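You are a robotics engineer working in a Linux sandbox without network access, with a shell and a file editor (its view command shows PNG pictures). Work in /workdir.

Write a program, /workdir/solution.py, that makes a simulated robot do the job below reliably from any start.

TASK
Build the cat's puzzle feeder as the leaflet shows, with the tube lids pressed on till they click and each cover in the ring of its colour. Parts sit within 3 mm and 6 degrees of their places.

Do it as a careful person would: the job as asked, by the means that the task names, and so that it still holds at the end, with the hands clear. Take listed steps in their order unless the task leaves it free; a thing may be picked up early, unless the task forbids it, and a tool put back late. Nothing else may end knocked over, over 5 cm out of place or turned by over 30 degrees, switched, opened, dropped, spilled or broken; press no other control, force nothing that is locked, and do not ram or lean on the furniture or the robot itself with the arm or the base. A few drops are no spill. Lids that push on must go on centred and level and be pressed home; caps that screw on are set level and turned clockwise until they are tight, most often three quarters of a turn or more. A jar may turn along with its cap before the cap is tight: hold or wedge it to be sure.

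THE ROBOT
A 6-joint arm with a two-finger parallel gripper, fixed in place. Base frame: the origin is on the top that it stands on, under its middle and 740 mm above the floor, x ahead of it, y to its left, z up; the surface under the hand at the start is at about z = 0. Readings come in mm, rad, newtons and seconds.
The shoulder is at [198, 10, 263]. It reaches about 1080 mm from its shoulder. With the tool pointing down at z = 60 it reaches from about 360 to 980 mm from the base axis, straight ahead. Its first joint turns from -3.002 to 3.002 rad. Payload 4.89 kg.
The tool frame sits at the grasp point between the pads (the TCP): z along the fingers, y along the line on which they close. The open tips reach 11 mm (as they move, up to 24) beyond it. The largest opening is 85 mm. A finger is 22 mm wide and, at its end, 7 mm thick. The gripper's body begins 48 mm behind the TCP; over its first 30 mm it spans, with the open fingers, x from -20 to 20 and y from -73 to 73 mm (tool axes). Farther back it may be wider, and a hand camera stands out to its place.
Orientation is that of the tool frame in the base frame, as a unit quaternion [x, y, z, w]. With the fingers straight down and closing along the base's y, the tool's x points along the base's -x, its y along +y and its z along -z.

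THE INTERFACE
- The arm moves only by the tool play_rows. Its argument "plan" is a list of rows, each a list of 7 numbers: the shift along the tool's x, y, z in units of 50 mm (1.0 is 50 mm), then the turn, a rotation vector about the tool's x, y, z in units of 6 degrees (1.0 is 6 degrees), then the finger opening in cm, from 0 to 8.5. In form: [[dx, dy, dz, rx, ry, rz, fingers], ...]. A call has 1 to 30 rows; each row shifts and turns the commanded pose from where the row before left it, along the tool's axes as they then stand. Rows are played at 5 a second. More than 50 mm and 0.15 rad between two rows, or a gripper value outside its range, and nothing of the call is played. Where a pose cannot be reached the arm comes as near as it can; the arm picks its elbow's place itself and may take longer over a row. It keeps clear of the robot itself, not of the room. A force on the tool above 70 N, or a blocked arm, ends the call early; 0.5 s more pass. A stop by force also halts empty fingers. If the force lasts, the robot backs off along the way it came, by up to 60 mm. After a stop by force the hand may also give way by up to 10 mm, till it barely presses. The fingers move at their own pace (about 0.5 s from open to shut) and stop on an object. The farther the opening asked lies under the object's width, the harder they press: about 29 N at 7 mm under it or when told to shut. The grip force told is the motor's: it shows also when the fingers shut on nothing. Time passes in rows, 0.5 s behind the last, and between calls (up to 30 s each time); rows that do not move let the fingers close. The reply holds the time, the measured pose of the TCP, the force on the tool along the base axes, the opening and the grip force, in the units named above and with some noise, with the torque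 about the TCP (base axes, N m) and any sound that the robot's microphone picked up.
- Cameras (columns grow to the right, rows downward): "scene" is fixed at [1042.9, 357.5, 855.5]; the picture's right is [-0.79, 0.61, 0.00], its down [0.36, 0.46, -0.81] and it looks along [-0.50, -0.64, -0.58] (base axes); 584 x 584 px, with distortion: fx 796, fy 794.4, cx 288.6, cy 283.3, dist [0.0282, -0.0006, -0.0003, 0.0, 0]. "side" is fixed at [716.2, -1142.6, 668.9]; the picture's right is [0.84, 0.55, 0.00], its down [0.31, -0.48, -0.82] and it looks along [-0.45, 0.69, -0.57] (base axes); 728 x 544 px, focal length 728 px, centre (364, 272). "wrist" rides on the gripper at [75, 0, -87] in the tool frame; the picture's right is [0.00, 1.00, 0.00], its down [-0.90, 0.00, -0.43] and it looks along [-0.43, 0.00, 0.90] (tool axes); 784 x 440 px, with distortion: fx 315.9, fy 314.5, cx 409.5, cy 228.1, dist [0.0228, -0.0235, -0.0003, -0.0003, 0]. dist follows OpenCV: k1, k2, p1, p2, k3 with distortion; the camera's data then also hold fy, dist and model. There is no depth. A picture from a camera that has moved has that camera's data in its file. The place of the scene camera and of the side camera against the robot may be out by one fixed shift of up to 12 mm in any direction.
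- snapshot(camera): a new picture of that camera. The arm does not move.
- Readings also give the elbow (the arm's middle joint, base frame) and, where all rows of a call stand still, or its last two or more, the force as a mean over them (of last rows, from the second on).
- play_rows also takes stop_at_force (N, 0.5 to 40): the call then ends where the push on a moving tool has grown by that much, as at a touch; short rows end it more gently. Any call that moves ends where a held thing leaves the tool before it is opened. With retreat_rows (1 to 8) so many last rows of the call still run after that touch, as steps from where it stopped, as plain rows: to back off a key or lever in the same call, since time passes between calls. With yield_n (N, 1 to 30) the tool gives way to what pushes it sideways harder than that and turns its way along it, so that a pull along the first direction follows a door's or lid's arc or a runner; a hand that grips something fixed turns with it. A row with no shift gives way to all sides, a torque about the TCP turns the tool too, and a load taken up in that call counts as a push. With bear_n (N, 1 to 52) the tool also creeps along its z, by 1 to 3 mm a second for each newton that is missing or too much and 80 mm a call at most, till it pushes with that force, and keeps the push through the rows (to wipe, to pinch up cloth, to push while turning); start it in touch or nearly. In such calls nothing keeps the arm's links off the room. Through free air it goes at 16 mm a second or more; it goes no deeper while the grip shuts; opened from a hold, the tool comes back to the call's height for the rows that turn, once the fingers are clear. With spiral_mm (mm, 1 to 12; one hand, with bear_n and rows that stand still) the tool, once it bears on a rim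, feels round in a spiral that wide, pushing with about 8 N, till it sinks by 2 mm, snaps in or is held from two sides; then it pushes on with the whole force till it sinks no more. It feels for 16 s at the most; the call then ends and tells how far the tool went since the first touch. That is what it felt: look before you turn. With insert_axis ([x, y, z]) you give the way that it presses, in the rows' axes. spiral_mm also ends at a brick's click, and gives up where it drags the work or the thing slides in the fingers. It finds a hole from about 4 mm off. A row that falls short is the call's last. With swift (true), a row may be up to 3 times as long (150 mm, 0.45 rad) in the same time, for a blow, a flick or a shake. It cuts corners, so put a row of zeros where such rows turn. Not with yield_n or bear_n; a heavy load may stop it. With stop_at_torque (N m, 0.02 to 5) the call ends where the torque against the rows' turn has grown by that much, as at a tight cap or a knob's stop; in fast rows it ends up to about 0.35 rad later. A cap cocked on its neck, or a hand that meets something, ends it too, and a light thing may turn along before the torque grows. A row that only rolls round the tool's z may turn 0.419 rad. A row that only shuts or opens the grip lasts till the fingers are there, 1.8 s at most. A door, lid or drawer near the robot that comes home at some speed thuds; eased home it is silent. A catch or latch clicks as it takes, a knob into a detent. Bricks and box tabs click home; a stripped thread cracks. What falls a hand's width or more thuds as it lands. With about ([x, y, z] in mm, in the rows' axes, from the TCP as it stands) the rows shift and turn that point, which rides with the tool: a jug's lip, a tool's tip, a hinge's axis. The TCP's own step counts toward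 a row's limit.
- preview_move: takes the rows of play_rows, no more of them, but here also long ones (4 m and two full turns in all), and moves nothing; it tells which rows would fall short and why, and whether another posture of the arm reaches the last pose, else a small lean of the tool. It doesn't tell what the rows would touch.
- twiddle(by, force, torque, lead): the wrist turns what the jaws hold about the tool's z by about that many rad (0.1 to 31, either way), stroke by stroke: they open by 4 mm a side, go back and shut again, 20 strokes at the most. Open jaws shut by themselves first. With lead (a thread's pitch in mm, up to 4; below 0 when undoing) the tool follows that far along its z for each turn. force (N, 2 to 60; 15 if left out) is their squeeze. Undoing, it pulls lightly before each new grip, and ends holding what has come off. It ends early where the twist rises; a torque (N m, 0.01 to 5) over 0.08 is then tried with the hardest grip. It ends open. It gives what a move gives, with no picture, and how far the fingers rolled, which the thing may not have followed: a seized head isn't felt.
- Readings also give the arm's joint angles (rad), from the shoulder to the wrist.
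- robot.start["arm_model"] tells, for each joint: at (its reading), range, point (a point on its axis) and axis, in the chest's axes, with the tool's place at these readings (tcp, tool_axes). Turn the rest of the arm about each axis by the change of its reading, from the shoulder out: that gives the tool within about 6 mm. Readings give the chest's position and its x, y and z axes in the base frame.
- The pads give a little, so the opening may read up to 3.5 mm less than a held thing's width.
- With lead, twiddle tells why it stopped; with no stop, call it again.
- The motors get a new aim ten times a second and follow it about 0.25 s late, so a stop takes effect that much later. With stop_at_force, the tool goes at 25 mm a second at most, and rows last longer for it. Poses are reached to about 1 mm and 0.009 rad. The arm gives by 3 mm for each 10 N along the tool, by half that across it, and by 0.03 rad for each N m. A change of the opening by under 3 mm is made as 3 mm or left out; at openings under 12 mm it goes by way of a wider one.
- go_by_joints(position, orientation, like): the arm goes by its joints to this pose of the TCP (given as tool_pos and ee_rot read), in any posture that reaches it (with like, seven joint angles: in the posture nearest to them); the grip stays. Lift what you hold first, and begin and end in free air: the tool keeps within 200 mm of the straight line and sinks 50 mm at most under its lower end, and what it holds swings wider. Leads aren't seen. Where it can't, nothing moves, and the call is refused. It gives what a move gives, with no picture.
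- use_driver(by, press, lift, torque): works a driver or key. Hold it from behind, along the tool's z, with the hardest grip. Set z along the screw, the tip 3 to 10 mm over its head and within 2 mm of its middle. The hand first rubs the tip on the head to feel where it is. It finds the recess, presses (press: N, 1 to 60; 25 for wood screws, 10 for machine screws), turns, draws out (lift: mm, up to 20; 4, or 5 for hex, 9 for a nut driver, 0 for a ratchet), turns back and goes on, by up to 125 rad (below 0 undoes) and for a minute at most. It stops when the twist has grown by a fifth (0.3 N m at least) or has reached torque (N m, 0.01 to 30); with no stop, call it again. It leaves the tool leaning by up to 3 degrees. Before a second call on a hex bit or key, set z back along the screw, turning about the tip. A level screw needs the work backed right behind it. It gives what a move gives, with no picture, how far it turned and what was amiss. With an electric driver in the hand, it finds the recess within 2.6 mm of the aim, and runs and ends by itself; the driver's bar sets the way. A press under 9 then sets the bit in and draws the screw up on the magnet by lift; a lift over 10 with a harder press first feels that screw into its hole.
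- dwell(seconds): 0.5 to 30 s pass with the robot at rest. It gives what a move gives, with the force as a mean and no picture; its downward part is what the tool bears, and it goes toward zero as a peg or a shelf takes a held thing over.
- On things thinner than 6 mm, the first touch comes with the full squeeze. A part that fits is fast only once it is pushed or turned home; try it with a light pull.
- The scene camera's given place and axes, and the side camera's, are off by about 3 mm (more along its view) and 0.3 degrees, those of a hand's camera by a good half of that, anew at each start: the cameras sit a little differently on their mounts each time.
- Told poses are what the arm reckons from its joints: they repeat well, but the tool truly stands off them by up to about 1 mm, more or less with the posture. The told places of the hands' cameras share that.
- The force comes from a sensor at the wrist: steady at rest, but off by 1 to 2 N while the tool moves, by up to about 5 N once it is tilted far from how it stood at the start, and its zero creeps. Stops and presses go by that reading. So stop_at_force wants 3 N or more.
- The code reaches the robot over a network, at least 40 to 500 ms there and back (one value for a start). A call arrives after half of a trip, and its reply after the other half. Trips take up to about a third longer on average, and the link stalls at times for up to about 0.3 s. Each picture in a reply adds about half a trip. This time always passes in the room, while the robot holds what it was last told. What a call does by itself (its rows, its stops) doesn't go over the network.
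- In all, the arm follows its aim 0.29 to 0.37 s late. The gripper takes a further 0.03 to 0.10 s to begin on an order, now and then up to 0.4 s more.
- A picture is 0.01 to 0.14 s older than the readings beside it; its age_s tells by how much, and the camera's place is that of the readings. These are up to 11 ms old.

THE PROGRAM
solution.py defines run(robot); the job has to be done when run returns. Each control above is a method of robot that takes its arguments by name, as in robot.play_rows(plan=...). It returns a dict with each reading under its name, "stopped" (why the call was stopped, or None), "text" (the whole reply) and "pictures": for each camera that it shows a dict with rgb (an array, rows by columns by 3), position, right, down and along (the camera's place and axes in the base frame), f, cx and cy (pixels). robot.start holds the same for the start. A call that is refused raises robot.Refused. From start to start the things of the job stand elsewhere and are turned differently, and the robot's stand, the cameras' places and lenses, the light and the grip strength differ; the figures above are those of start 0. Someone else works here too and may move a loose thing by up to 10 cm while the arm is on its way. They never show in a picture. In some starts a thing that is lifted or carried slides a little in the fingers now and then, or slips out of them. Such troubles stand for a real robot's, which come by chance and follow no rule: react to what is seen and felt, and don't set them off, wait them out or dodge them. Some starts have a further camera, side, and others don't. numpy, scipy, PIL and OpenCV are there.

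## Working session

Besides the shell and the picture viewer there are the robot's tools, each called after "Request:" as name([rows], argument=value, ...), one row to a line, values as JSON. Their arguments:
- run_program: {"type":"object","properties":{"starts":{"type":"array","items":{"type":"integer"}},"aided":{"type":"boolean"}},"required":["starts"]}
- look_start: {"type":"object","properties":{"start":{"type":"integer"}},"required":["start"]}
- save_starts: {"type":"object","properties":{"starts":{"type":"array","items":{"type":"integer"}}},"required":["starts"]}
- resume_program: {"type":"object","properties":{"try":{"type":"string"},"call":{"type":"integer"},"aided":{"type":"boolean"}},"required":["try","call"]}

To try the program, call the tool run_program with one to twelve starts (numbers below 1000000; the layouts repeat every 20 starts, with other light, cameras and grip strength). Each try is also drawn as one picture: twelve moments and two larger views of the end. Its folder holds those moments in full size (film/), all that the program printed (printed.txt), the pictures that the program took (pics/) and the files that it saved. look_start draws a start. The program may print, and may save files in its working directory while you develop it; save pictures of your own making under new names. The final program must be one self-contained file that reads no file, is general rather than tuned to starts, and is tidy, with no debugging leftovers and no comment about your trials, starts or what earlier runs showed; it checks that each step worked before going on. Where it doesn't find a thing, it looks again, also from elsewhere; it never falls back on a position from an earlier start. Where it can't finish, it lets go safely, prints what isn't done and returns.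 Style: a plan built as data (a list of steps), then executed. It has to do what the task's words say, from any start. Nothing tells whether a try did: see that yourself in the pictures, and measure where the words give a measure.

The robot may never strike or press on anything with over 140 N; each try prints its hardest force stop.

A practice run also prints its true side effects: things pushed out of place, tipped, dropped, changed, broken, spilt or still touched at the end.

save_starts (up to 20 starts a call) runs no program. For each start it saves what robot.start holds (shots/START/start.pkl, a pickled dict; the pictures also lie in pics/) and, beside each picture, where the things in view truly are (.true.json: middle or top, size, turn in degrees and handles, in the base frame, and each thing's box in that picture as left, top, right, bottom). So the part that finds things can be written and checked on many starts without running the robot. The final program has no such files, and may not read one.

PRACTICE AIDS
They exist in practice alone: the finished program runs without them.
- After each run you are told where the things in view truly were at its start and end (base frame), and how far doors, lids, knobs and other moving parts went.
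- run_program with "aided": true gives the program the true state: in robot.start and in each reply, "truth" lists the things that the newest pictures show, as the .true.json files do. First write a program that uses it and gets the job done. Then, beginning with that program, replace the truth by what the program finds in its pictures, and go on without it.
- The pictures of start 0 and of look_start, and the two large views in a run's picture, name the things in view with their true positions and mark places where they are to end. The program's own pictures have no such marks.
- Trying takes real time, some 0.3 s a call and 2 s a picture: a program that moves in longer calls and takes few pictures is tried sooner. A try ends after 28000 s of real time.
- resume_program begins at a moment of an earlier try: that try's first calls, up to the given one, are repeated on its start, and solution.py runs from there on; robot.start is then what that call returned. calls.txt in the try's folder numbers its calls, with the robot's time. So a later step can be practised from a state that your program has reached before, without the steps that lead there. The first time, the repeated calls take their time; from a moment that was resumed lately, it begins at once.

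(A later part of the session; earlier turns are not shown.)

```bash
cd /workdir; f=runs/027_start108/log.txt; awk '/INJECT tube 2/{p=1} p' $f | grep "base\|TROUBLE\|STEP\|found [a-z]* [a-z]\|audit" | head -44 | cut -c1-150
```

```text
 392.5   81 p059 TROUBLE the tube slipped out
 411.5   84 p063 measure base(320.8 -428.0 0.1 y82.5 t0.0 s0.75) base(328.7 -427.8 0.1 y82.9 t0.0 s0.09) 4
 411.5   86 p063 found base
 411.5   88 p063 found tube tube(325.9 -246.6 12.3 y-76.0 t0.5 s0.60)
 457.8   99 p072 found base base(340.9 -513.1 -1.1 y90.5 t0.0 s0.72)
 487.9  100 p075 measure base(340.9 -513.1 -1.1 y90.5 t0.0 s0.72) base(341.4 -513.0 -1.1 y90.5 t0.0 s0.69) 3
 487.9  100 p075 TROUBLE fork 1 is not in its seat
 513.8  101 p079 measure base(341.4 -513.0 -1.1 y90.5 t0.0 s0.69) base(341.3 -513.0 -1.1 y90.5 t0.0 s0.71) 4
 513.8  108 p079 found fork fork(109.8 -481.0 9.2 y-4.6 t84.4 s0.60)
 540.9  109 p082 measure base(341.3 -513.0 -1.1 y90.5 t0.0 s0.71) base(341.3 -513.3 -1.0 y90.5 t0.0 s0.68) 3
 540.9  109 p082 TROUBLE fork 2 is not in its seat
 566.9  110 p086 measure base(341.3 -513.3 -1.0 y90.5 t0.0 s0.68) base(341.4 -513.2 -1.0 y90.5 t0.0 s0.71) 4
 566.9  117 p086 audit fork 1 fork(302.2 -606.3 6.6 y90.3 t0.0 s0.66)
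 593.6  118 p089 measure base(341.4 -513.2 -1.0 y90.5 t0.0 s0.71) base(341.6 -513.4 -1.0 y90.5 t0.0 s0.66) 3
 593.6  118 p089 TROUBLE fork 3 is not in its seat
 619.6  119 p093 measure base(341.6 -513.4 -1.0 y90.5 t0.0 s0.66) base(341.6 -513.2 -1.0 y90.5 t0.0 s0.75) 4
 619.6  127 p093 audit fork 2 fork(301.9 -544.1 6.0 y90.3 t0.0 s0.65)
 647.6  128 p096 measure base(341.6 -513.2 -1.0 y90.5 t0.0 s0.75) base(341.7 -513.5 -1.0 y90.5 t0.0 s0.64) 3
 647.6  128 p096 TROUBLE fork 4 is not in its seat
 674.9  131 p100 measure base(341.7 -513.5 -1.0 y90.5 t0.0 s0.64) base(341.7 -513.4 -1.0 y90.5 t0.0 s0.78) 4
 674.9  136 p100 found fork fork(300.6 -420.8 22.6 y89.9 t0.3 s0.45)
 702.6  137 p103 measure base(341.7 -513.4 -1.0 y90.5 t0.0 s0.78) base(341.3 -513.1 -1.0 y90.4 t0.0 s0.77) 3
 702.6  138 p103 TROUBLE tube 1 is not in its seat
 729.4  139 p107 measure base(341.3 -513.1 -1.0 y90.4 t0.0 s0.77) base(341.2 -513.1 -0.9 y90.5 t0.0 s0.77) 4
 729.4  155 p107 audit fork 3 fork(301.2 -482.7 6.2 y90.9 t0.0 s0.69)
 729.4  158 p107 audit tube 1 tube(301.5 -575.6 53.8 y94.0 t0.0 s0.61)
 729.4  159 p107 STEP fork 4 2
 793.5  169 p116 measure base(341.2 -513.1 -0.9 y90.5 t0.0 s0.77) base(341.0 -512.9 -0.9 y90.5 t0.0 s0.79) 6
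 793.5  169 p116 TROUBLE no fork within reach
 793.5  169 p116 STEP fork 4 5
 844.5  179 p125 measure base(341.0 -512.9 -0.9 y90.5 t0.0 s0.79) base(341.1 -512.9 -0.9 y90.5 t0.0 s0.78) 6
 844.5  180 p125 TROUBLE no fork within reach
 844.5  180 p125 STEP fork 4 8
 898.2  189 p134 measure base(341.1 -512.9 -0.9 y90.5 t0.0 s0.78) base(341.1 -513.0 -0.9 y90.5 t0.0 s0.79) 6
 898.2  190 p134 TROUBLE no fork within reach
 898.2  190 p134 STEP tube 2 2
 933.3  193 p138 measure base(341.1 -513.0 -0.9 y90.5 t0.0 s0.79) base(341.3 -513.0 -0.9 y90.5 t0.0 s0.77) 1
 939.3  194 p139 measure base(341.3 -513.0 -0.9 y90.5 t0.0 s0.77) base(341.6 -513.0 -0.9 y90.4 t0.0 s0.68) 1
 953.3  194 p141 measure base(341.6 -513.0 -0.9 y90.4 t0.0 s0.68) base(341.5 -513.1 -0.9 y90.5 t0.0 s0.77) 2
 953.3  195 p141 STEP lid 1 1
1011.8  198 p148 measure base(341.5 -513.1 -0.9 y90.5 t0.0 s0.77) base(341.4 -513.1 -0.9 y90.5 t0.0 s0.77) 2
1011.8  198 p148 STEP lid 2 1
1065.4  201 p156 measure base(351.4 -451.1 -0.9 y90.5 t0.0 s0.77) base(345.3 -445.8 -0.9 y90.4 t0.0 s0.08) 1
1067.5  202 p156 TROUBLE the base has moved
```

```bash
cd /workdir; ls; wc -l src/*.py; cat build.sh; cat dev.py; cat devrun.py
```

```text
build.sh
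chk.py
cl.py
common.py
cover.py
dev.py
devlib.py
devres.py
devrun.py
devworld.py
ds.py
e1.py
e2.py
e3.py
e4.py
e5.py
e6.py
ed.py
feas.py
fm.py
hand_ds.py
mk.sh
mkres.py
mont.py
pics
runs
rv.py
shots
sm.sh
sol.py
solution.py
src
start0
t1.py
t10.py
t11.py
t12.py
t13.py
t14.py
t15.py
t16.py
t17.py
t18.py
t19.py
t2.py
t20.py
t21.py
t22.py
t23.py
t24.py
t25.py
t26.py
t27.py
t28.py
t29.py
t3.py
t30.py
t31.py
t32.py
t33.py
t34.py
t35.py
t36.py
t37.py
t38.py
t39.py
t4.py
t40.py
t41.py
t42.py
t43.py
t44.py
t45.py
t46.py
t47.py
t48.py
t49.py
t5.py
t50.py
t51.py
t6.py
t7.py
t8.py
t9.py
tmp
tube_ds.py
x1.py
x2.py
x3.py
x4.py
x5.py
   120 src/10_head.py
   228 src/20_shapes.py
   118 src/30_view.py
   110 src/40_fit.py
   244 src/45_find.py
   211 src/50_kin.py
   144 src/60_arm.py
   230 src/70_bench.py
   170 src/75_grip.py
   476 src/80_build.py
  2051 total
#!/bin/bash
cd /workdir; cat src/*.py dev.py $2 > ${1:-solution.py}


def note(*a):
    import time
    out=[]
    for x in a:
        if isinstance(x,Thing): out.append('%s(%.1f %.1f %.1f y%.1f t%.1f s%.2f)'%(x.shape.name,*x.pose[:3,3],heading(x.pose),tilt(x.pose),x.score))
        elif isinstance(x,np.ndarray): out.append(np.array2string(x,precision=2,suppress_small=True,max_line_width=200))
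        elif isinstance(x,float): out.append('%.2f'%x)
        else: out.append(str(x))
    LOG.append('%6.1f %4.0f p%03d '%(STATE.get('t',0),time.process_time(),STATE.get('pic',0))+' '.join(out))
    if STATE.get('echo'): print(LOG[-1])
LOG=[]; STATE={}
OFF={}


_run=run
MAXT=8; LIMIT=2400
_init=Builder.__init__
def _i(self,robot): _init(self,robot); STATE['b']=self
Builder.__init__=_i
class Abort(BaseException): pass
class Spy:
    def __init__(self,r): self.r=r; self.start=r.start; self.Refused=r.Refused; self.widths=[]; self.w=85; self.state=[]; self.calls=[]
    def snap(self):
        b=STATE['b']; a=b.arm; m=a.mount
        return dict(things=[(t.shape.name,t.pose.copy(),t.score,t.placed,t.shape.solids if t.shape.name=='cloth' else None) for t in b.bench.things],
                    hold=(a.load.thing.shape.name,a.load.hold.copy()) if a.load else None,mount=(m.told,m.error.copy(),m.balance),aim=a.aim.copy(),tool=a.tool,opening=a.opening,
                    held=[t for t in b.bench.all(a.load.thing.shape) if not t.placed].index(a.load.thing) if a.load and a.load.thing in b.bench.things else 0,
                    rings=tuple(s.shape.colour for s in sorted(b.steps[10:],key=lambda s:s.seat[0,3])) or ('green','red','blue'))
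    def __getattr__(self,n):
        f=getattr(self.r,n)
        def g(**k):
            if sum('TROUBLE' in l for l in LOG)>=MAXT or STATE.get('t',0)>LIMIT: raise Abort()
            out=f(**k)
            if 'time_s' in out: STATE['t']=out['time_s']
            if 'grip_width' in out: self.w=out['grip_width']
            if n=='snapshot':
                STATE['pic']=STATE.get('pic',0)+1; self.widths.append(self.w); self.state.append(dict(self.snap(),truth=out.get('truth')))
            else: self.calls.append((n,k,STATE['b'].arm.aim.copy() if 'b' in STATE else None,{a:b for a,b in out.items() if a not in ('pictures','truth')}))
            if out.get('heard') and out['heard']!='snap': note('HEARD',out['heard'])
            if out.get('stopped') and 'as much as was asked' not in out['stopped']: note('STOPPED',out['stopped'],np.array(out['tool_pos']))
            return out
        return g
def run(robot):
    import traceback,pickle
    spy=Spy(robot)
    try: _run(spy)
    except Abort: note('ABORT'); print('ABORT')
    except Exception: note('CRASH',traceback.format_exc()); print('CRASH',traceback.format_exc()[-600:])
    note('END'); pickle.dump({k:robot.start.get(k) for k in ('arm_model','chest position')},open('model.pkl','wb'))
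    st=[dict(s,things=[(*t[:4],[(x.pose,x.half,x.rounding) for x in t[4]] if t[4] else None) for t in s['things']]) for s in spy.state]
    open('log.txt','w').write('\n'.join(LOG)+'\n'); pickle.dump(spy.widths,open('widths.pkl','wb')); pickle.dump(st,open('state.pkl','wb')); pickle.dump(spy.calls,open('calls.pkl','wb'))
```

```bash
cd /workdir; cat src/70_bench.py
```

```text
# ---------------------------------------------------------------- knowing the table

STOCK = {BASE: 1, BOARD: 2, LEAFLET: 1, **dict.fromkeys(COVERS.values(), 1), LID: 3, FORK: 4, TUBE: 3}

# x, y, z, yaw and lean of the hand for views that together cover the table
SURVEY = [(450, 40, 390, -90, -15), (290, 10, 390, -90, -15), (230, -230, 390, -45, -15),
          (600, -350, 390, -180, -15), (260, -520, 390, 0, 0), (500, -600, 390, -180, 0),
          (480, -740, 310, -120, -15), (200, -750, 340, -45, -15), (200, -800, 380, 0, 0)]

# where things may reach up to, as long as the table has not been seen
UNSEEN = [box((-80, 100), (-900, -230), (0, 275)), box((100, 700), (-1150, 220), (0, 150))]


class Bench:
    """What stands on the table, kept up to date from the camera."""

    def __init__(self, arm):
        self.arm, self.things, self.mistakes = arm, [], []
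        self.cloth = Thing(Shape("cloth", [], np.zeros(0), recess=200), pose())
        self.random = np.random.default_rng(0)
        self.surveys = 0

    def all(self, shape):
        return [thing for thing in self.things if thing.shape is shape]

    @property
    def base(self):
        if not self.all(BASE):
            raise Trouble("the base is not in sight")
        return self.all(BASE)[0]

    def solids(self, *without):
        """The solids of all things but these and the one in the hand."""
        held = [self.arm.load.thing] if self.arm.load else []
        return solids_of(self.things, *without, *held)

    def space(self, opening=None, without=(), load=None):
        """The room for the hand as it is now, or with another opening or load."""
        if opening is None:
            opening, load = self.arm.width, self.arm.load
        unseen = [] if self.all(LEAFLET) else UNSEEN[:1] if self.things else UNSEEN
        heights = [np.ptp(thing.shape.hull[:, 2]) for thing in self.things if thing.shape.pinches and not thing.placed]
        carry = max(heights + [40]) + BOARD_TOP + 12 if load and not self.missing() else CARRY
        return Space(self.arm.kinematics, self.solids(*without) + unseen, opening,
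                     [load.balls] if load else [], carry)

    def go(self, goal):
        """Goes to a pose on a way that keeps clear of everything known; where there is none, it first backs out."""
        arm, space = self.arm, self.space()
        for _ in range(4):
            corners = space.way(arm.aim, goal)
            if corners is not None:
                return arm.travel(corners, goal)
            outs = [shift(z=40) @ arm.aim, arm.aim @ shift(z=-40)]
            rooms = [space.room_along(between(arm.aim, out, 0.3), out) for out in outs]
            note("back out", np.array(rooms))
            if max(rooms) < -100 or arm.line(outs[int(rooms[1] > rooms[0] + 1)], 5, stop_at_force=8):
                break
        raise Trouble("no clear way", goal[:3, 3])

    def tour(self, choices):
        """A view from the first pose that can be reached out of each list of poses."""
        views = []
        for poses in choices:
            space = self.space()
            for tool in np.array(poses)[space.room_at(poses) > 12][:3]:
                if (corners := space.way(self.arm.aim, tool)) is not None:
                    self.arm.travel(corners, tool)
                    views.append(self.arm.look())
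                    break
        return views

    def around(self, point, ranges):
        """Views of a point from all round, one from each of the ranges. They look past a load."""
        choices, first = [], heading(self.arm.aim) + 180
        gaze = self.arm.mount.told @ turn(X, 21 if self.arm.load else 0)
        yaws = sorted((first + np.arange(len(ranges)) * 360 / len(ranges) + 190) % 360 - 190)
        for yaw, far in zip(yaws, ranges):
            tools = [hand(yaw + swing, lean) for lean in (0, -15, 15, -30, 30, -45, -60) for swing in (0, 25, -25)]
            cameras = [tool @ gaze for tool in tools]
            choices.append([shift(*(point - camera[:3, 3] - far * camera[:3, 2])) @ tool
                            for tool, camera in zip(tools, cameras)])
        return self.tour(choices)

    def survey(self):
        """Looks over the whole table, each time from other places, and finds what is not known."""
        spread = np.array([35, 35, 15, 20, 5]) * min(self.surveys, 1)
        places = [[np.array(place) + self.random.uniform(-1, 1, 5) * spread for _ in range(4)] + [place]
                  for place in SURVEY]
        views = self.tour([[pose(place[:3]) @ hand(*place[3:]) for place in near] for near in places])
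        self.surveys += 1
        if len(views) < 2:
            raise Trouble("the table cannot be overlooked")
        if not self.things:
            self.arm.mount.balance = balance(views)
            self.cloth.shape.solids = find_cloth(views)
            self.things.append(self.cloth)
            for base in find(BASE, 1, views, self.things):
                self.calibrate(base, views)
        self.review(views, TABLE)

    def calibrate(self, base, views):
        """Fits the camera's seat on the hand to views of the base, which lies flat on the table."""
        flat = shift(*base.pose[:2, 3]) @ turn(Z, heading(base.pose))
        base.pose = fit(BASE, flat, views, (8, 8, 0.2, 0.1, 0.1, 4), self.solids(base),
                        (6, 5, 4, 3, 3, 2, 2, 1.5, 1.5, 1.5), mount=self.arm.mount)

    def move(self, thing, place):
        """Notes a thing's new pose; what is built on the base goes with it."""
        if thing.shape is BASE:
            for part in self.things:
                if part.placed:
                    part.pose = place @ inverse(thing.pose) @ part.pose
        thing.pose = place

    def shown(self, thing, views):
        """The views that would show most of a thing from near enough."""
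        others = self.solids(thing) + STAND
        return [view for view in nearest_views(views, thing.middle, 6)
                if support(thing.shape, thing.pose, view, others)[1] > (0.5 if thing.shape.pinches else 0.25)]

    def measure(self, thing, views):
        """Refines a thing's pose from views. Returns whether it is where it was thought to be.

        Height and tilt are taken as known for the large things, and where there is but one view.
        """
        if not views:
            raise Trouble(f"the {thing.shape.name} cannot be looked at")
        others = self.solids(thing) + STAND
        if thing.shape.pinches and len(views) > 1:
            found = locate_resting(thing.shape, thing.pose, views, others)
        else:
            found = locate(thing.shape, thing.pose, views, others, (4, 4, 0.02, 0.01, 0.01, 3))
        there = found.score > 0.75 * thing.shape.sure
        note("measure", thing, found, len(views))
        if there:
            self.move(thing, found.pose)
            thing.score = found.score
        return there

    def measure_base(self, views):
        if not self.measure(self.base, views):
            raise Trouble("the base has moved", self.base.middle)

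    def confirms(self, thing, view):
        """Whether one view alone does not speak against a thing's pose."""
        match, share = support(thing.shape, thing.pose, view, self.solids(thing) + STAND, blur=1.0)
        note("confirms", match, share)
        return share < (0.3 if thing.shape.pinches else 0.04) or match > (0.4 if thing.shape.pinches else 0.9) * thing.shape.sure

    def check_neighbours(self, centre, views):
        """Measures the loose parts near a thing anew, and looks for any that is gone."""
        for thing in list(self.things):
            if thing.shape.pinches and not thing.placed and 0 < distance(thing.pose, centre.pose) < 150:
                shown = self.shown(thing, views)
                if len(shown) > 1 and not self.measure(thing, shown):
                    raise Trouble(f"a {thing.shape.name} nearby has moved", thing.middle, thing)

    def forget(self, thing):
        """Drops a thing; one that was never seen well will not be believed at that place again."""
        self.things.remove(thing)
        if not thing.checked and thing.score < 0.9 * thing.shape.sure:
            self.mistakes.append(thing)

    def review(self, views, region):
        """Drops the loose things that are gone from a region and finds the missing ones in it.

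        A base that fits but half is sought anew, for it does so too when it is off by one well.
        """
        held = self.arm.load.thing if self.arm.load else None
        old_base = self.all(BASE)
        for thing in list(self.things):
            inside = all(low < at < high for at, (low, high) in zip(thing.middle, region))
            if inside and thing.shape in STOCK and thing is not held and not thing.placed:
                shown = self.shown(thing, views)
                if len(shown) > 1 and (not self.measure(thing, shown) or thing.shape is BASE and thing.score < 0.65):
                    self.things.remove(thing)
        for shape, count in STOCK.items():
            missing = count - len(self.all(shape))
            if missing:
                known = [thing for thing in self.things if thing is not held and not (shape is BASE and thing.placed)]
                known += [thing for thing in self.mistakes if thing.shape is shape]
                found = find(shape, missing, views, known, region)
                found = [thing for thing in found if region is TABLE or thing.score > 0.85 * shape.sure]
                if shape is BASE and found and old_base:
                    self.move(old_base[0], found[0].pose)
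                for thing in found:
                    self.add(thing)
                note("found", shape.name, *found)

    def trim_cloth(self, thing, slope):
        """Lets the cloth rise no steeper than a slope from a thing. Returns whether that lowers it."""
        cloth, lowered = self.cloth.shape, False
        for column in list(cloth.solids):
            height = slope * (column.distance(thing.middle * [1, 1, 0]) - 15)
            if height < 2 * column.half[2] - 1:
                cloth.solids = [other for other in cloth.solids if other is not column]
                cloth.solids += [cylinder(20, 0, height).moved(shift(*column.pose[:2, 3]))] if height > 5 else []
                lowered = True
        return lowered

    def add(self, thing):
        """Notes a find, unless it is a weak one on the cloth, and thus a fold."""
        if thing.shape.pinches:
            foot = thing.middle * [1, 1, 0]
            if thing.score < thing.shape.sure and any(column.distance(foot) < 10 for column in self.cloth.solids):
                return
            self.trim_cloth(thing, 1.5)
        self.things.append(thing)

    def search(self, point):
        """Looks round a point for what has changed there. Returns the views."""
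        point = np.array([*point[:2], 20.0])
        region = [(max(at - 190, low), min(at + 190, high)) for at, (low, high) in zip(point, TABLE)]
        views = self.around(point, (350, 330, 350, 330))
        if len(views) > 1:
            self.review(views, region)
        return views

    def missing(self):
        return [shape for shape, count in STOCK.items()
                if len(self.all(shape)) < count and (shape.pinches or shape is BASE)]

    def ring_colours(self, views):
        """The colour of the ring round each well."""
        rings = np.array([transform(self.base.pose @ shift(*well), circle(31.5, BASE_TOP)[:, 0]) for well in WELLS])
        shares = {colour: tint(colour, rings, views) for colour in COVERS}
        return max(permutations(COVERS), key=lambda order: sum(shares[colour][i] for i, colour in enumerate(order)))
```

```bash
cd /workdir; cat src/80_build.py
```

```text
# ---------------------------------------------------------------- the steps

@dataclass(eq=False)
class Step:
    """One part to go into one seat."""
    name: str
    shape: Shape
    seat: np.ndarray            # in the frame of the base
    needs: tuple = ()           # the steps whose parts carry this one
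    part: Thing = None          # the part that sits there, once the step is done
    tries: int = 0


def make_plan(ring_colours):
    """The steps in the leaflet's order."""
    forks = [Step(f"fork {i + 1}", FORK, shift(*slot, SLOT_FLOOR)) for i, slot in enumerate(SLOTS)]
    gaps = [np.mean(pair, 0) for pair in zip(SLOTS, SLOTS[1:])]
    tubes = [Step(f"tube {i + 1}", TUBE, shift(*gap, TUBE_FOOT), tuple(forks[i:i + 2]))
             for i, gap in enumerate(gaps)]
    lids = [Step(f"lid {i + 1}", LID, shift(*gap, LID_FOOT), (tubes[i],)) for i, gap in enumerate(gaps)]
    covers = [Step(shape.name, shape, shift(*WELLS[ring_colours.index(colour)], COVER_FOOT))
              for colour, shape in COVERS.items()]
    return forks + tubes + lids + covers


# offsets from the measured seat, tried in turn where a part lands beside it
HOPS = 1.3 * np.array([(0, 0), (1, 0), (-1, 0), (0, 1), (0, -1), (2, 0), (-2, 0)])

# A lid is hooked over its tube's rim with one side low, drawn up against it and then levelled.
# Offset toward the low side, height over the rim and tilt:
HOOK = [(5, 9, 15), (5, 2.8, 15), (-1, 2.8, 15), (-1.3, 1.2, 13), (-1.3, 0, 9), (-1.3, -1.5, 3),
        (-1.3, -3, 0), (-1, -5, 0)]

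STEP_TRIES, TROUBLE_LIMIT = 8, 30


class Builder:
    def __init__(self, robot):
        self.arm = Arm(robot)
        self.bench = Bench(self.arm)
        self.steps = []

    # ---- getting ready

    def prepare(self):
        """Finds everything, fits the camera on the base and reads its rings."""
        arm, bench = self.arm, self.bench
        arm.rise(max(370 - arm.aim[2, 3], 0), 30)
        for _ in range(2):
            bench.survey()
            if not bench.missing():
                break
        views = bench.around(bench.base.middle, (230, 330, 230, 330, 230, 330))
        bench.measure_base(views)
        bench.calibrate(bench.base, views)
        note("mount", difference(pose(), arm.mount.error)[:3], np.degrees(difference(pose(), arm.mount.error)[3:]), len(views))
        self.steps = make_plan(bench.ring_colours(views))

    def seat_of(self, step):
        """Where a step's part belongs; a lid goes where its tube hangs."""
        if step.shape is LID:
            return step.needs[0].part.pose @ shift(z=LID_FOOT - TUBE_FOOT)
        return self.bench.base.pose @ step.seat

    # ---- taking a part

    def choose_part(self, step):
        """The nearest loose part for a step that can be gripped."""
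        for again in (False, True):
            if again:
                self.bench.survey()
            seat = self.seat_of(step)
            loose = [thing for thing in self.bench.all(step.shape) if not thing.placed]
            for thing in sorted(loose, key=lambda thing: distance(thing.pose, seat) + 100 * thing.tries):
                if choose_grip(self.bench, thing, seat):
                    return thing
        for thing in loose:
            if ends := dragging(self.bench, thing):
                self.drag(*ends)
                raise Trouble(f"the {step.shape.name} had to be drawn into the open", thing.middle, thing)
        step.tries += 2
        raise Trouble(f"no {step.shape.name} within reach")

    def drag(self, start, end):
        """Sets the shut finger tips on a part and draws it along."""
        arm = self.arm
        arm.fingers(0)
        self.bench.go(shift(z=50) @ start)
        arm.line(shift(z=10) @ start, 8)
        if arm.sink(start, 16, stop_at_force=4):
            pressed = shift(z=arm.tool[2, 3] - start[2, 3] - 2.5)
            arm.line(pressed @ start)
            note("drag", np.array(arm.reading["ft_force"]), arm.tool[:3, 3] - start[:3, 3])
            arm.line(pressed @ end, 4, stop_at_force=15)
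            note("dragged", np.array(arm.reading["ft_force"]), arm.tool[:3, 3] - end[:3, 3])
        arm.rise(50, 8)

    def approach(self, load):
        """Two views of a part, the second from where the hand waits to take it."""
        arm, bench = self.arm, self.bench
        tool = load.thing.pose @ inverse(load.hold)
        arm.fingers(load.width + SPARE_OPENING)
        sides = np.array([tool @ shift(z=-back) @ turn(Z, roll)
                          for back in (140, 100, 190) for roll in (90, -90, 135, -135, 50, -50, 0)])
        sides = sides[np.argsort(np.arange(len(sides)) // 2 + roll_cost(arm, sides), kind="stable")]
        others, middle = bench.solids(load.thing) + STAND, load.thing.middle[None]
        open_sides = [side for side in sides
                      if not any(solid.hides(middle, (side @ arm.mount.told)[:3, 3])[0] for solid in others)]
        views = bench.tour([open_sides or sides])
        bench.go(tool @ shift(z=-HOVER))
        return views + [arm.look()]

    def examine(self, thing, seat):
        """Measures a part from close by and stops before it. Returns the grip to take."""
        bench = self.bench
        load = choose_grip(bench, thing, seat)
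        for _ in range(3):
            if load is None:
                break
            views = self.approach(load)
            if not (bench.measure(thing, views) and bench.confirms(thing, views[-1])):
                raise Trouble(f"the {thing.shape.name} is not where it was seen", thing.middle, thing)
            thing.checked = True
            bench.check_neighbours(thing, views)
            load = choose_grip(bench, thing, seat)
            if load and distance(thing.pose @ inverse(load.hold) @ shift(z=-HOVER), self.arm.aim) < 40:
                return load
        raise Trouble(f"no grip on the {thing.shape.name}", thing.middle)

    def pick(self, thing, seat):
        arm = self.arm
        thing.tries += 1
        load = self.examine(thing, seat)
        tool = thing.pose @ inverse(load.hold)
        note("grip", thing, "lean", 180 - tilt(tool), "rel", 180 - tilt(load.hold), "hold", load.hold[:3, 3])
        arm.fingers(load.width + SPARE_OPENING)
        self.bench.go(tool @ shift(z=-HOVER))
        if arm.line(tool, 4.5, stop_at_force=5) and distance(arm.tool, tool) > 2.5:
            arm.line(tool @ shift(z=-HOVER), 10)
            raise Trouble(f"the fingers met something before the {thing.shape.name}", thing.middle)
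        arm.fingers(load.width - 9)
        note("closed", arm.width, difference(tool, arm.tool)[:3])
        if not -4.5 < arm.width - load.width < 2.5:
            self.release(load)
            raise Trouble(f"the fingers did not shut on the {thing.shape.name}", thing.middle, thing)
        load.hold = inverse(arm.tool) @ thing.pose
        load.hold[1, 3] = 0
        load.taken, arm.load, thing.tries = load.hold, load, 0
        arm.rise(25, 6)

    def release(self, load):
        """Opens the fingers and draws them back along their length."""
        arm = self.arm
        if arm.load:
            load.thing.pose, arm.load = arm.tool @ load.hold, None
        arm.fingers(load.width + SPARE_OPENING)
        arm.line(arm.aim @ shift(z=-HOVER), 15)

    def look_in_hand(self):
        """Measures how the part lies in the fingers. Returns a view of all else."""
        arm, load = self.arm, self.arm.load
        shape, picture = load.thing.shape, arm.picture()
        view = View(picture, arm.mount, arm.width)
        found = locate_held(shape, view.tool @ load.hold, view, load.width)
        edge_on = shape is LID and tilt(load.thing.pose) > 120
        if found.score > 0.5 * shape.sure and not edge_on:
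            load.hold = inverse(view.tool) @ found.pose
        pinch = shift(z=finger_reach(load.width) - 8)
        slid = difference(pinch, load.hold @ inverse(load.taken) @ pinch)
        load.doubtful |= np.linalg.norm(slid[:3]) > 5 or np.linalg.norm(slid[3:5]) > np.radians(9)
        note("in hand", found.score, "SLID" if load.doubtful else "", slid[:3], np.degrees(slid[3:]))
        return arm.look(picture)

    def set_down(self):
        """Stands the held part on a free spot of the table, or else puts it back where it was."""
        arm, bench, load = self.arm, self.bench, self.arm.load
        for _ in range(3):
            place = staging(bench, load, arm.aim[:3, 3] * [1, 1, 0], or_lying=True)
            if place is None:
                place = load.thing.pose @ inverse(load.taken) @ load.hold
                place[2, 3] += lowest(load.thing.shape, load.thing.pose) - lowest(load.thing.shape, place)
            note("stage at", place[:3, 3], tilt(place))
            bench.go(shift(z=40) @ place @ inverse(load.hold))
            self.look_in_hand()
            tool = place @ inverse(load.hold)
            if bench.space(arm.width, [load.thing]).room_at([tool])[0] > 0:
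                break
        arm.line(shift(z=30) @ tool, 10)
        if not arm.line(shift(z=8) @ tool, 3, stop_at_force=4):
            arm.sink(tool, 18, stop_at_force=3.5)
        note("set down", arm.tool[2, 3] - tool[2, 3])
        self.release(load)
        load.thing.pose = shift(*load.thing.pose[:2, 3]) @ turn(Z, heading(load.thing.pose))
        if tilt(place) > 5 or place[2, 3] > 2:
            bench.forget(load.thing)
            bench.search(load.thing.middle)

    # ---- seating a part

    def aim_at(self, step, spin):
        """Measures the held part and its seat. Returns the tool pose that brings them together."""
        arm, bench = self.arm, self.bench
        view = self.look_in_hand()
        carrier = step.needs[0].part if step.shape is LID and bench.confirms(bench.base, view) else bench.base
        there = bench.measure(carrier, [view]) or bench.confirms(carrier, view)
        if arm.load.doubtful or not there:
            arm.rise(max(CARRY - (arm.aim @ arm.load.hold)[2, 3], 20))
            if there:
                raise Trouble(f"the {step.shape.name} has slid in the fingers")
            raise Trouble(f"the {carrier.shape.name} has moved", carrier.middle)
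        return self.seat_of(step) @ spin @ inverse(arm.load.hold)

    def feel_in(self, step, tool, attempt):
        """Lowers the held part, a little aside after a miss. Returns whether it is in."""
        arm, entry = self.arm, step.shape.entry
        line = shift(*tool[:2, :2] @ HOPS[attempt]) @ tool
        arm.line(shift(z=entry + 4) @ line, 8)
        arm.sink(line, entry + 7, stop_at_force=4)
        note("lower", HOPS[attempt], arm.tool[:3, 3] - line[:3, 3], np.array(arm.reading["ft_force"]))
        if 1.5 < arm.tool[2, 3] - tool[2, 3] < entry - 1:
            self.push(line, 8, -0.5)
        short = arm.tool[2, 3] - tool[2, 3]
        if short < 0.45 * entry:
            return True
        arm.rise(max(entry + 6 - short, 4))
        return False

    def hook_on(self, step, tool, attempt):
        """Hooks the held lid onto its tube and brings both to their place. Returns if it is on."""
        arm, base = self.arm, self.bench.base.pose
        aside = (inverse(base @ step.seat) @ self.seat_of(step))[:2, 3]
        lifted = shift(z=LID.entry) @ tool
        rim_ = pose((lifted @ arm.load.hold)[:3, 3]) @ turn(Z, heading(base))
        space = self.bench.space(arm.width, [arm.load.thing, step.needs[0].part])
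        paths = []
        for yaw in ([0, 180] if aside[0] > 1 else [180, 0]) + [90, 270]:
            low_side = rim_ @ turn(Z, yaw)
            paths.append([low_side @ shift(x, 0, z) @ turn(Y, angle) @ inverse(low_side) @ lifted
                          for x, z, angle in HOOK])
        paths = [path for path in paths if space.room_at(path).min() > 0] or [[shift(z=4) @ lifted]]
        path = paths[attempt % len(paths)]
        home = shift(*-base[:2, :2] @ np.clip(aside, (-2.5, -0.5), (2.5, 0.5))) @ tool
        arm.line(shift(z=6) @ path[0], 6)
        arm.follow(path + [shift(z=3) @ home, home], stop_at_force=3.5)
        note("hook", len(paths), aside, arm.tool[:3, 3] - home[:3, 3], np.array(arm.reading["ft_force"]), arm.clicked)
        if arm.clicked or arm.tool[2, 3] - tool[2, 3] < 2.7:
            return True
        arm.rise(14, 3)
        return False

    def insert(self, step):
        """Brings the held part over its seat and lowers it in."""
        arm, load = self.arm, self.arm.load
        seat = seating(self.bench, load, self.seat_of(step), step.shape is LID)
        spin = inverse(self.seat_of(step)) @ seat
        above, near = shift(z=max(CARRY - seat[2, 3], 50)), shift(z=step.shape.entry + 12)
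        self.bench.go(above @ seat @ inverse(load.hold))
        tool = self.aim_at(step, spin)
        arm.line(above @ tool)
        arm.clicked = False
        put_in, attempts = (self.hook_on, 4) if step.shape is LID else (self.feel_in, len(HOPS))
        for attempt in range(attempts):
            if arm.line(near @ tool, 5, **({} if attempt else {"stop_at_force": 5})):
                break
            tool = self.aim_at(step, spin)
            if put_in(step, tool, attempt):
                return
        arm.line(above @ tool, 12)
        load.doubtful = True
        raise Trouble(f"{step.name} does not go in", seat[:3, 3])

    def push(self, line, force, depth):
        """Presses down till a click, a force or a depth under the line's pose, and eases off.

        Returns whether it came to the click or the force.
        """
        arm, start, felt = self.arm, self.arm.aim, np.zeros(3)
        while not arm.clicked and felt[2] < force and np.linalg.norm(felt[:2]) < 5 + felt[2] / 20:
            if line[2, 3] - arm.tool[2, 3] > depth or distance(start, arm.aim) > 20 + force / 4:
                break
            arm.sink(line, 1.6)
            felt = np.array(arm.reading["ft_force"])
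            note("push", arm.tool[:3, 3] - line[:3, 3], felt, arm.clicked)
        arm.line(pose((*line[:2, 3], arm.tool[2, 3]), line[:3, :3]))
        return arm.clicked or felt[2] >= force

    def press_lid(self, lid):
        """Presses a lid with the finger tips, unless it stands too high to be on straight. Returns if it is home."""
        arm = self.arm
        arm.fingers(22)
        spot = shift(*lid.pose[:2, 3], LID_FOOT + LID_HEIGHT + finger_reach(22))
        tops = np.array([spot @ hand(heading(self.bench.base.pose) + yaw) for yaw in (0, 180, 90, 270)])
        top = tops[np.argmin(roll_cost(arm, tops) - 100 * (self.bench.space().room_at(shift(z=14) @ tops) > 2))]
        self.bench.go(shift(z=20) @ top)
        arm.sink(top, 24, stop_at_force=4)
        note("press", arm.tool[:3, 3] - top[:3, 3], arm.clicked)
        home = arm.tool[2, 3] - top[2, 3] < 3 and self.push(top, 54, 5)
        arm.rise(HOVER)
        return home

    # ---- checking

    def in_seat(self, step, part):
        """Whether a part, as measured, is where a step wants it."""
        seat, middle = self.bench.base.pose @ step.seat, shift(*step.shape.middle)
        turned = (heading(part.pose) - heading(seat) + 90) % 180 - 90 if step.shape.period else 0.0
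        off = difference(seat @ middle, part.pose @ middle)[:3]
        if np.linalg.norm(off) < 30: note("in seat", step.name, off, tilt(part.pose), turned)
        return np.linalg.norm(off) < 2.8 and max(tilt(part.pose), abs(turned)) < 5.5

    def settle(self, step, part):
        """Takes a part as level and as deep in its seat as it goes."""
        part.pose = levelled(part.pose)
        part.pose[2, 3] = self.seat_of(step)[2, 3]

    def accept(self, step, part):
        self.settle(step, part)
        step.part, part.placed = part, True

    def sits(self, step, part, views):
        """Whether views show a part in its seat; in doubt the camera looks at it from all round."""
        bench, meant = self.bench, part.pose
        if bench.measure(part, views) and self.in_seat(step, part):
            return True
        part.pose = meant
        views = bench.around(part.middle, (230, 230, 230))
        bench.measure_base(views)
        if not bench.measure(part, views):
            step.part, part.placed = None, False
            raise Trouble(f"{step.name} is not in its seat", part.middle, part)
        return self.in_seat(step, part)

    def inspect(self, step, part):
        """Whether a part that has just been let go sits in its seat."""
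        arm, bench = self.arm, self.bench
        bench.go(shift(z=15) @ arm.aim)
        views = [arm.look()]
        views += bench.tour([[shift(z=up) @ arm.aim @ turn(Z, roll) for up in (0, 50) for roll in (70, -70)]])
        bench.measure_base(views)
        return self.sits(step, part, views)

    def audit(self, views):
        """Notes parts in open seats, and reopens the steps whose parts have left theirs."""
        bench = self.bench
        for step in self.steps:
            if not step.part and step.shape in bench.missing() and all(need.part for need in step.needs):
                seat = self.seat_of(step)
                guesses = [seat] + [seat @ shift(z=4) @ turn(axis, 15) for axis in (X, Y, -X, -Y)]
                found = best_of(locate_resting(step.shape, guess, views, bench.solids() + STAND) for guess in guesses)
                note("audit", step.name, found)
                if found.score > step.shape.sure and not overlaps(found, bench.all(step.shape)):
                    bench.things.append(found)
                    if step.shape is not LID and self.in_seat(step, found):
                        self.accept(step, found)
        for step in self.steps:
            part = step.part
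            if part and not self.carries(step) and len(shown := bench.shown(part, views)) > 1:
                if self.sits(step, part, shown) or step.shape is LID:
                    self.accept(step, part)
                else:
                    step.part, part.placed = None, False

    def carries(self, step):
        """Whether some part sits on this step's part, rightly or not."""
        held = self.arm.load.thing if self.arm.load else None
        return any(thing is not held and distance(thing.pose, self.seat_of(later)) < 20
                   for later in self.steps if step in later.needs for thing in self.bench.all(later.shape))

    # ---- the whole job

    def fetch(self, step):
        """Gets a part into a hold from which it can be seated, by way of the table if need be."""
        arm = self.arm
        for _ in range(6):
            if not arm.load:
                self.pick(self.choose_part(step), self.seat_of(step))
            self.look_in_hand()
            load = arm.load
            if load.thing.shape is step.shape and not load.doubtful:
                if seating(self.bench, load, self.seat_of(step)) is not None:
                    return load
            self.set_down()
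        raise Trouble(f"no hold from which {step.name} can be seated")

    def put(self, step):
        """Gets a part into a step's seat and returns it. One that lies there already is given one chance."""
        for part in self.bench.all(step.shape):
            if not (self.arm.load or part.placed or part.tries) and self.in_seat(step, part):
                part.tries += 1
                return part
        load = self.fetch(step)
        self.insert(step)
        self.release(load)
        return load.thing

    def do(self, step):
        self.arm.clicked = False
        part = self.put(step)
        home = step.shape is not LID or self.arm.clicked or self.press_lid(part)
        clicked = step.shape is LID and self.arm.clicked
        self.settle(step, part)
        if not ((self.inspect(step, part) or clicked) and home):
            raise Trouble(f"{step.name} does not sit right", part.middle)
        self.accept(step, part)

    def look_into(self, point):
        """Gets the hand clear and brings what is known about a place up to date."""
        arm, bench = self.arm, self.bench
        if not arm.load:
            arm.fingers(max(arm.opening, arm.width + 8))
        if bench.space().room_along(arm.aim, shift(z=60) @ arm.aim) > -3:
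            arm.rise(60)
        views = bench.search(point)
        if not bench.all(BASE):
            bench.survey()
        if len(views) > 1:
            self.audit(views)
        if bench.missing():
            bench.survey()

    def next_step(self):
        for step in self.steps:
            if not step.part and step.tries < STEP_TRIES and all(need.part for need in step.needs):
                return step
        return None

    def build(self):
        """Works through the plan, taking up a step anew after trouble, and checks the result."""
        bench, doubt, troubles = self.bench, None, 0
        while troubles < TROUBLE_LIMIT:
            try:
                if doubt is not None:
                    point, doubt = doubt, None
                    self.look_into(point)
                if not self.steps:
                    self.prepare()
                while step := self.next_step():
                    step.tries += 1
                    note("STEP", step.name, step.tries)
                    self.do(step)
                if self.arm.load:
                    self.set_down()
                views = bench.around(bench.base.middle + 50 * Z, (290, 290, 290))
                bench.measure_base(views)
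                self.audit(views)
                if not self.next_step():
                    return
            except Trouble as trouble:
                note("TROUBLE", trouble)
                print(trouble)
                doubt, troubles = trouble.near, troubles + 1
                if trouble.lost in bench.things:
                    bench.forget(trouble.lost)

    def stand_back(self):
        """Lets go of a part that is still held, just over the table, and lifts the hand clear."""
        arm = self.arm
        try:
            if arm.load:
                arm.line(shift(z=-arm.aim[2, 3]) @ arm.aim, 4, stop_at_force=4)
                self.release(arm.load)
            self.bench.go(pose((470, -480, 340)) @ hand(-90))
        except Trouble as trouble:
            print(trouble)


def run(robot):
    builder = Builder(robot)
    builder.build()
    builder.stand_back()
    if not builder.steps:
        print("not done: anything, for the base was not found")
    for step in builder.steps:
        if not step.part:
            print("not done:", step.name)
```

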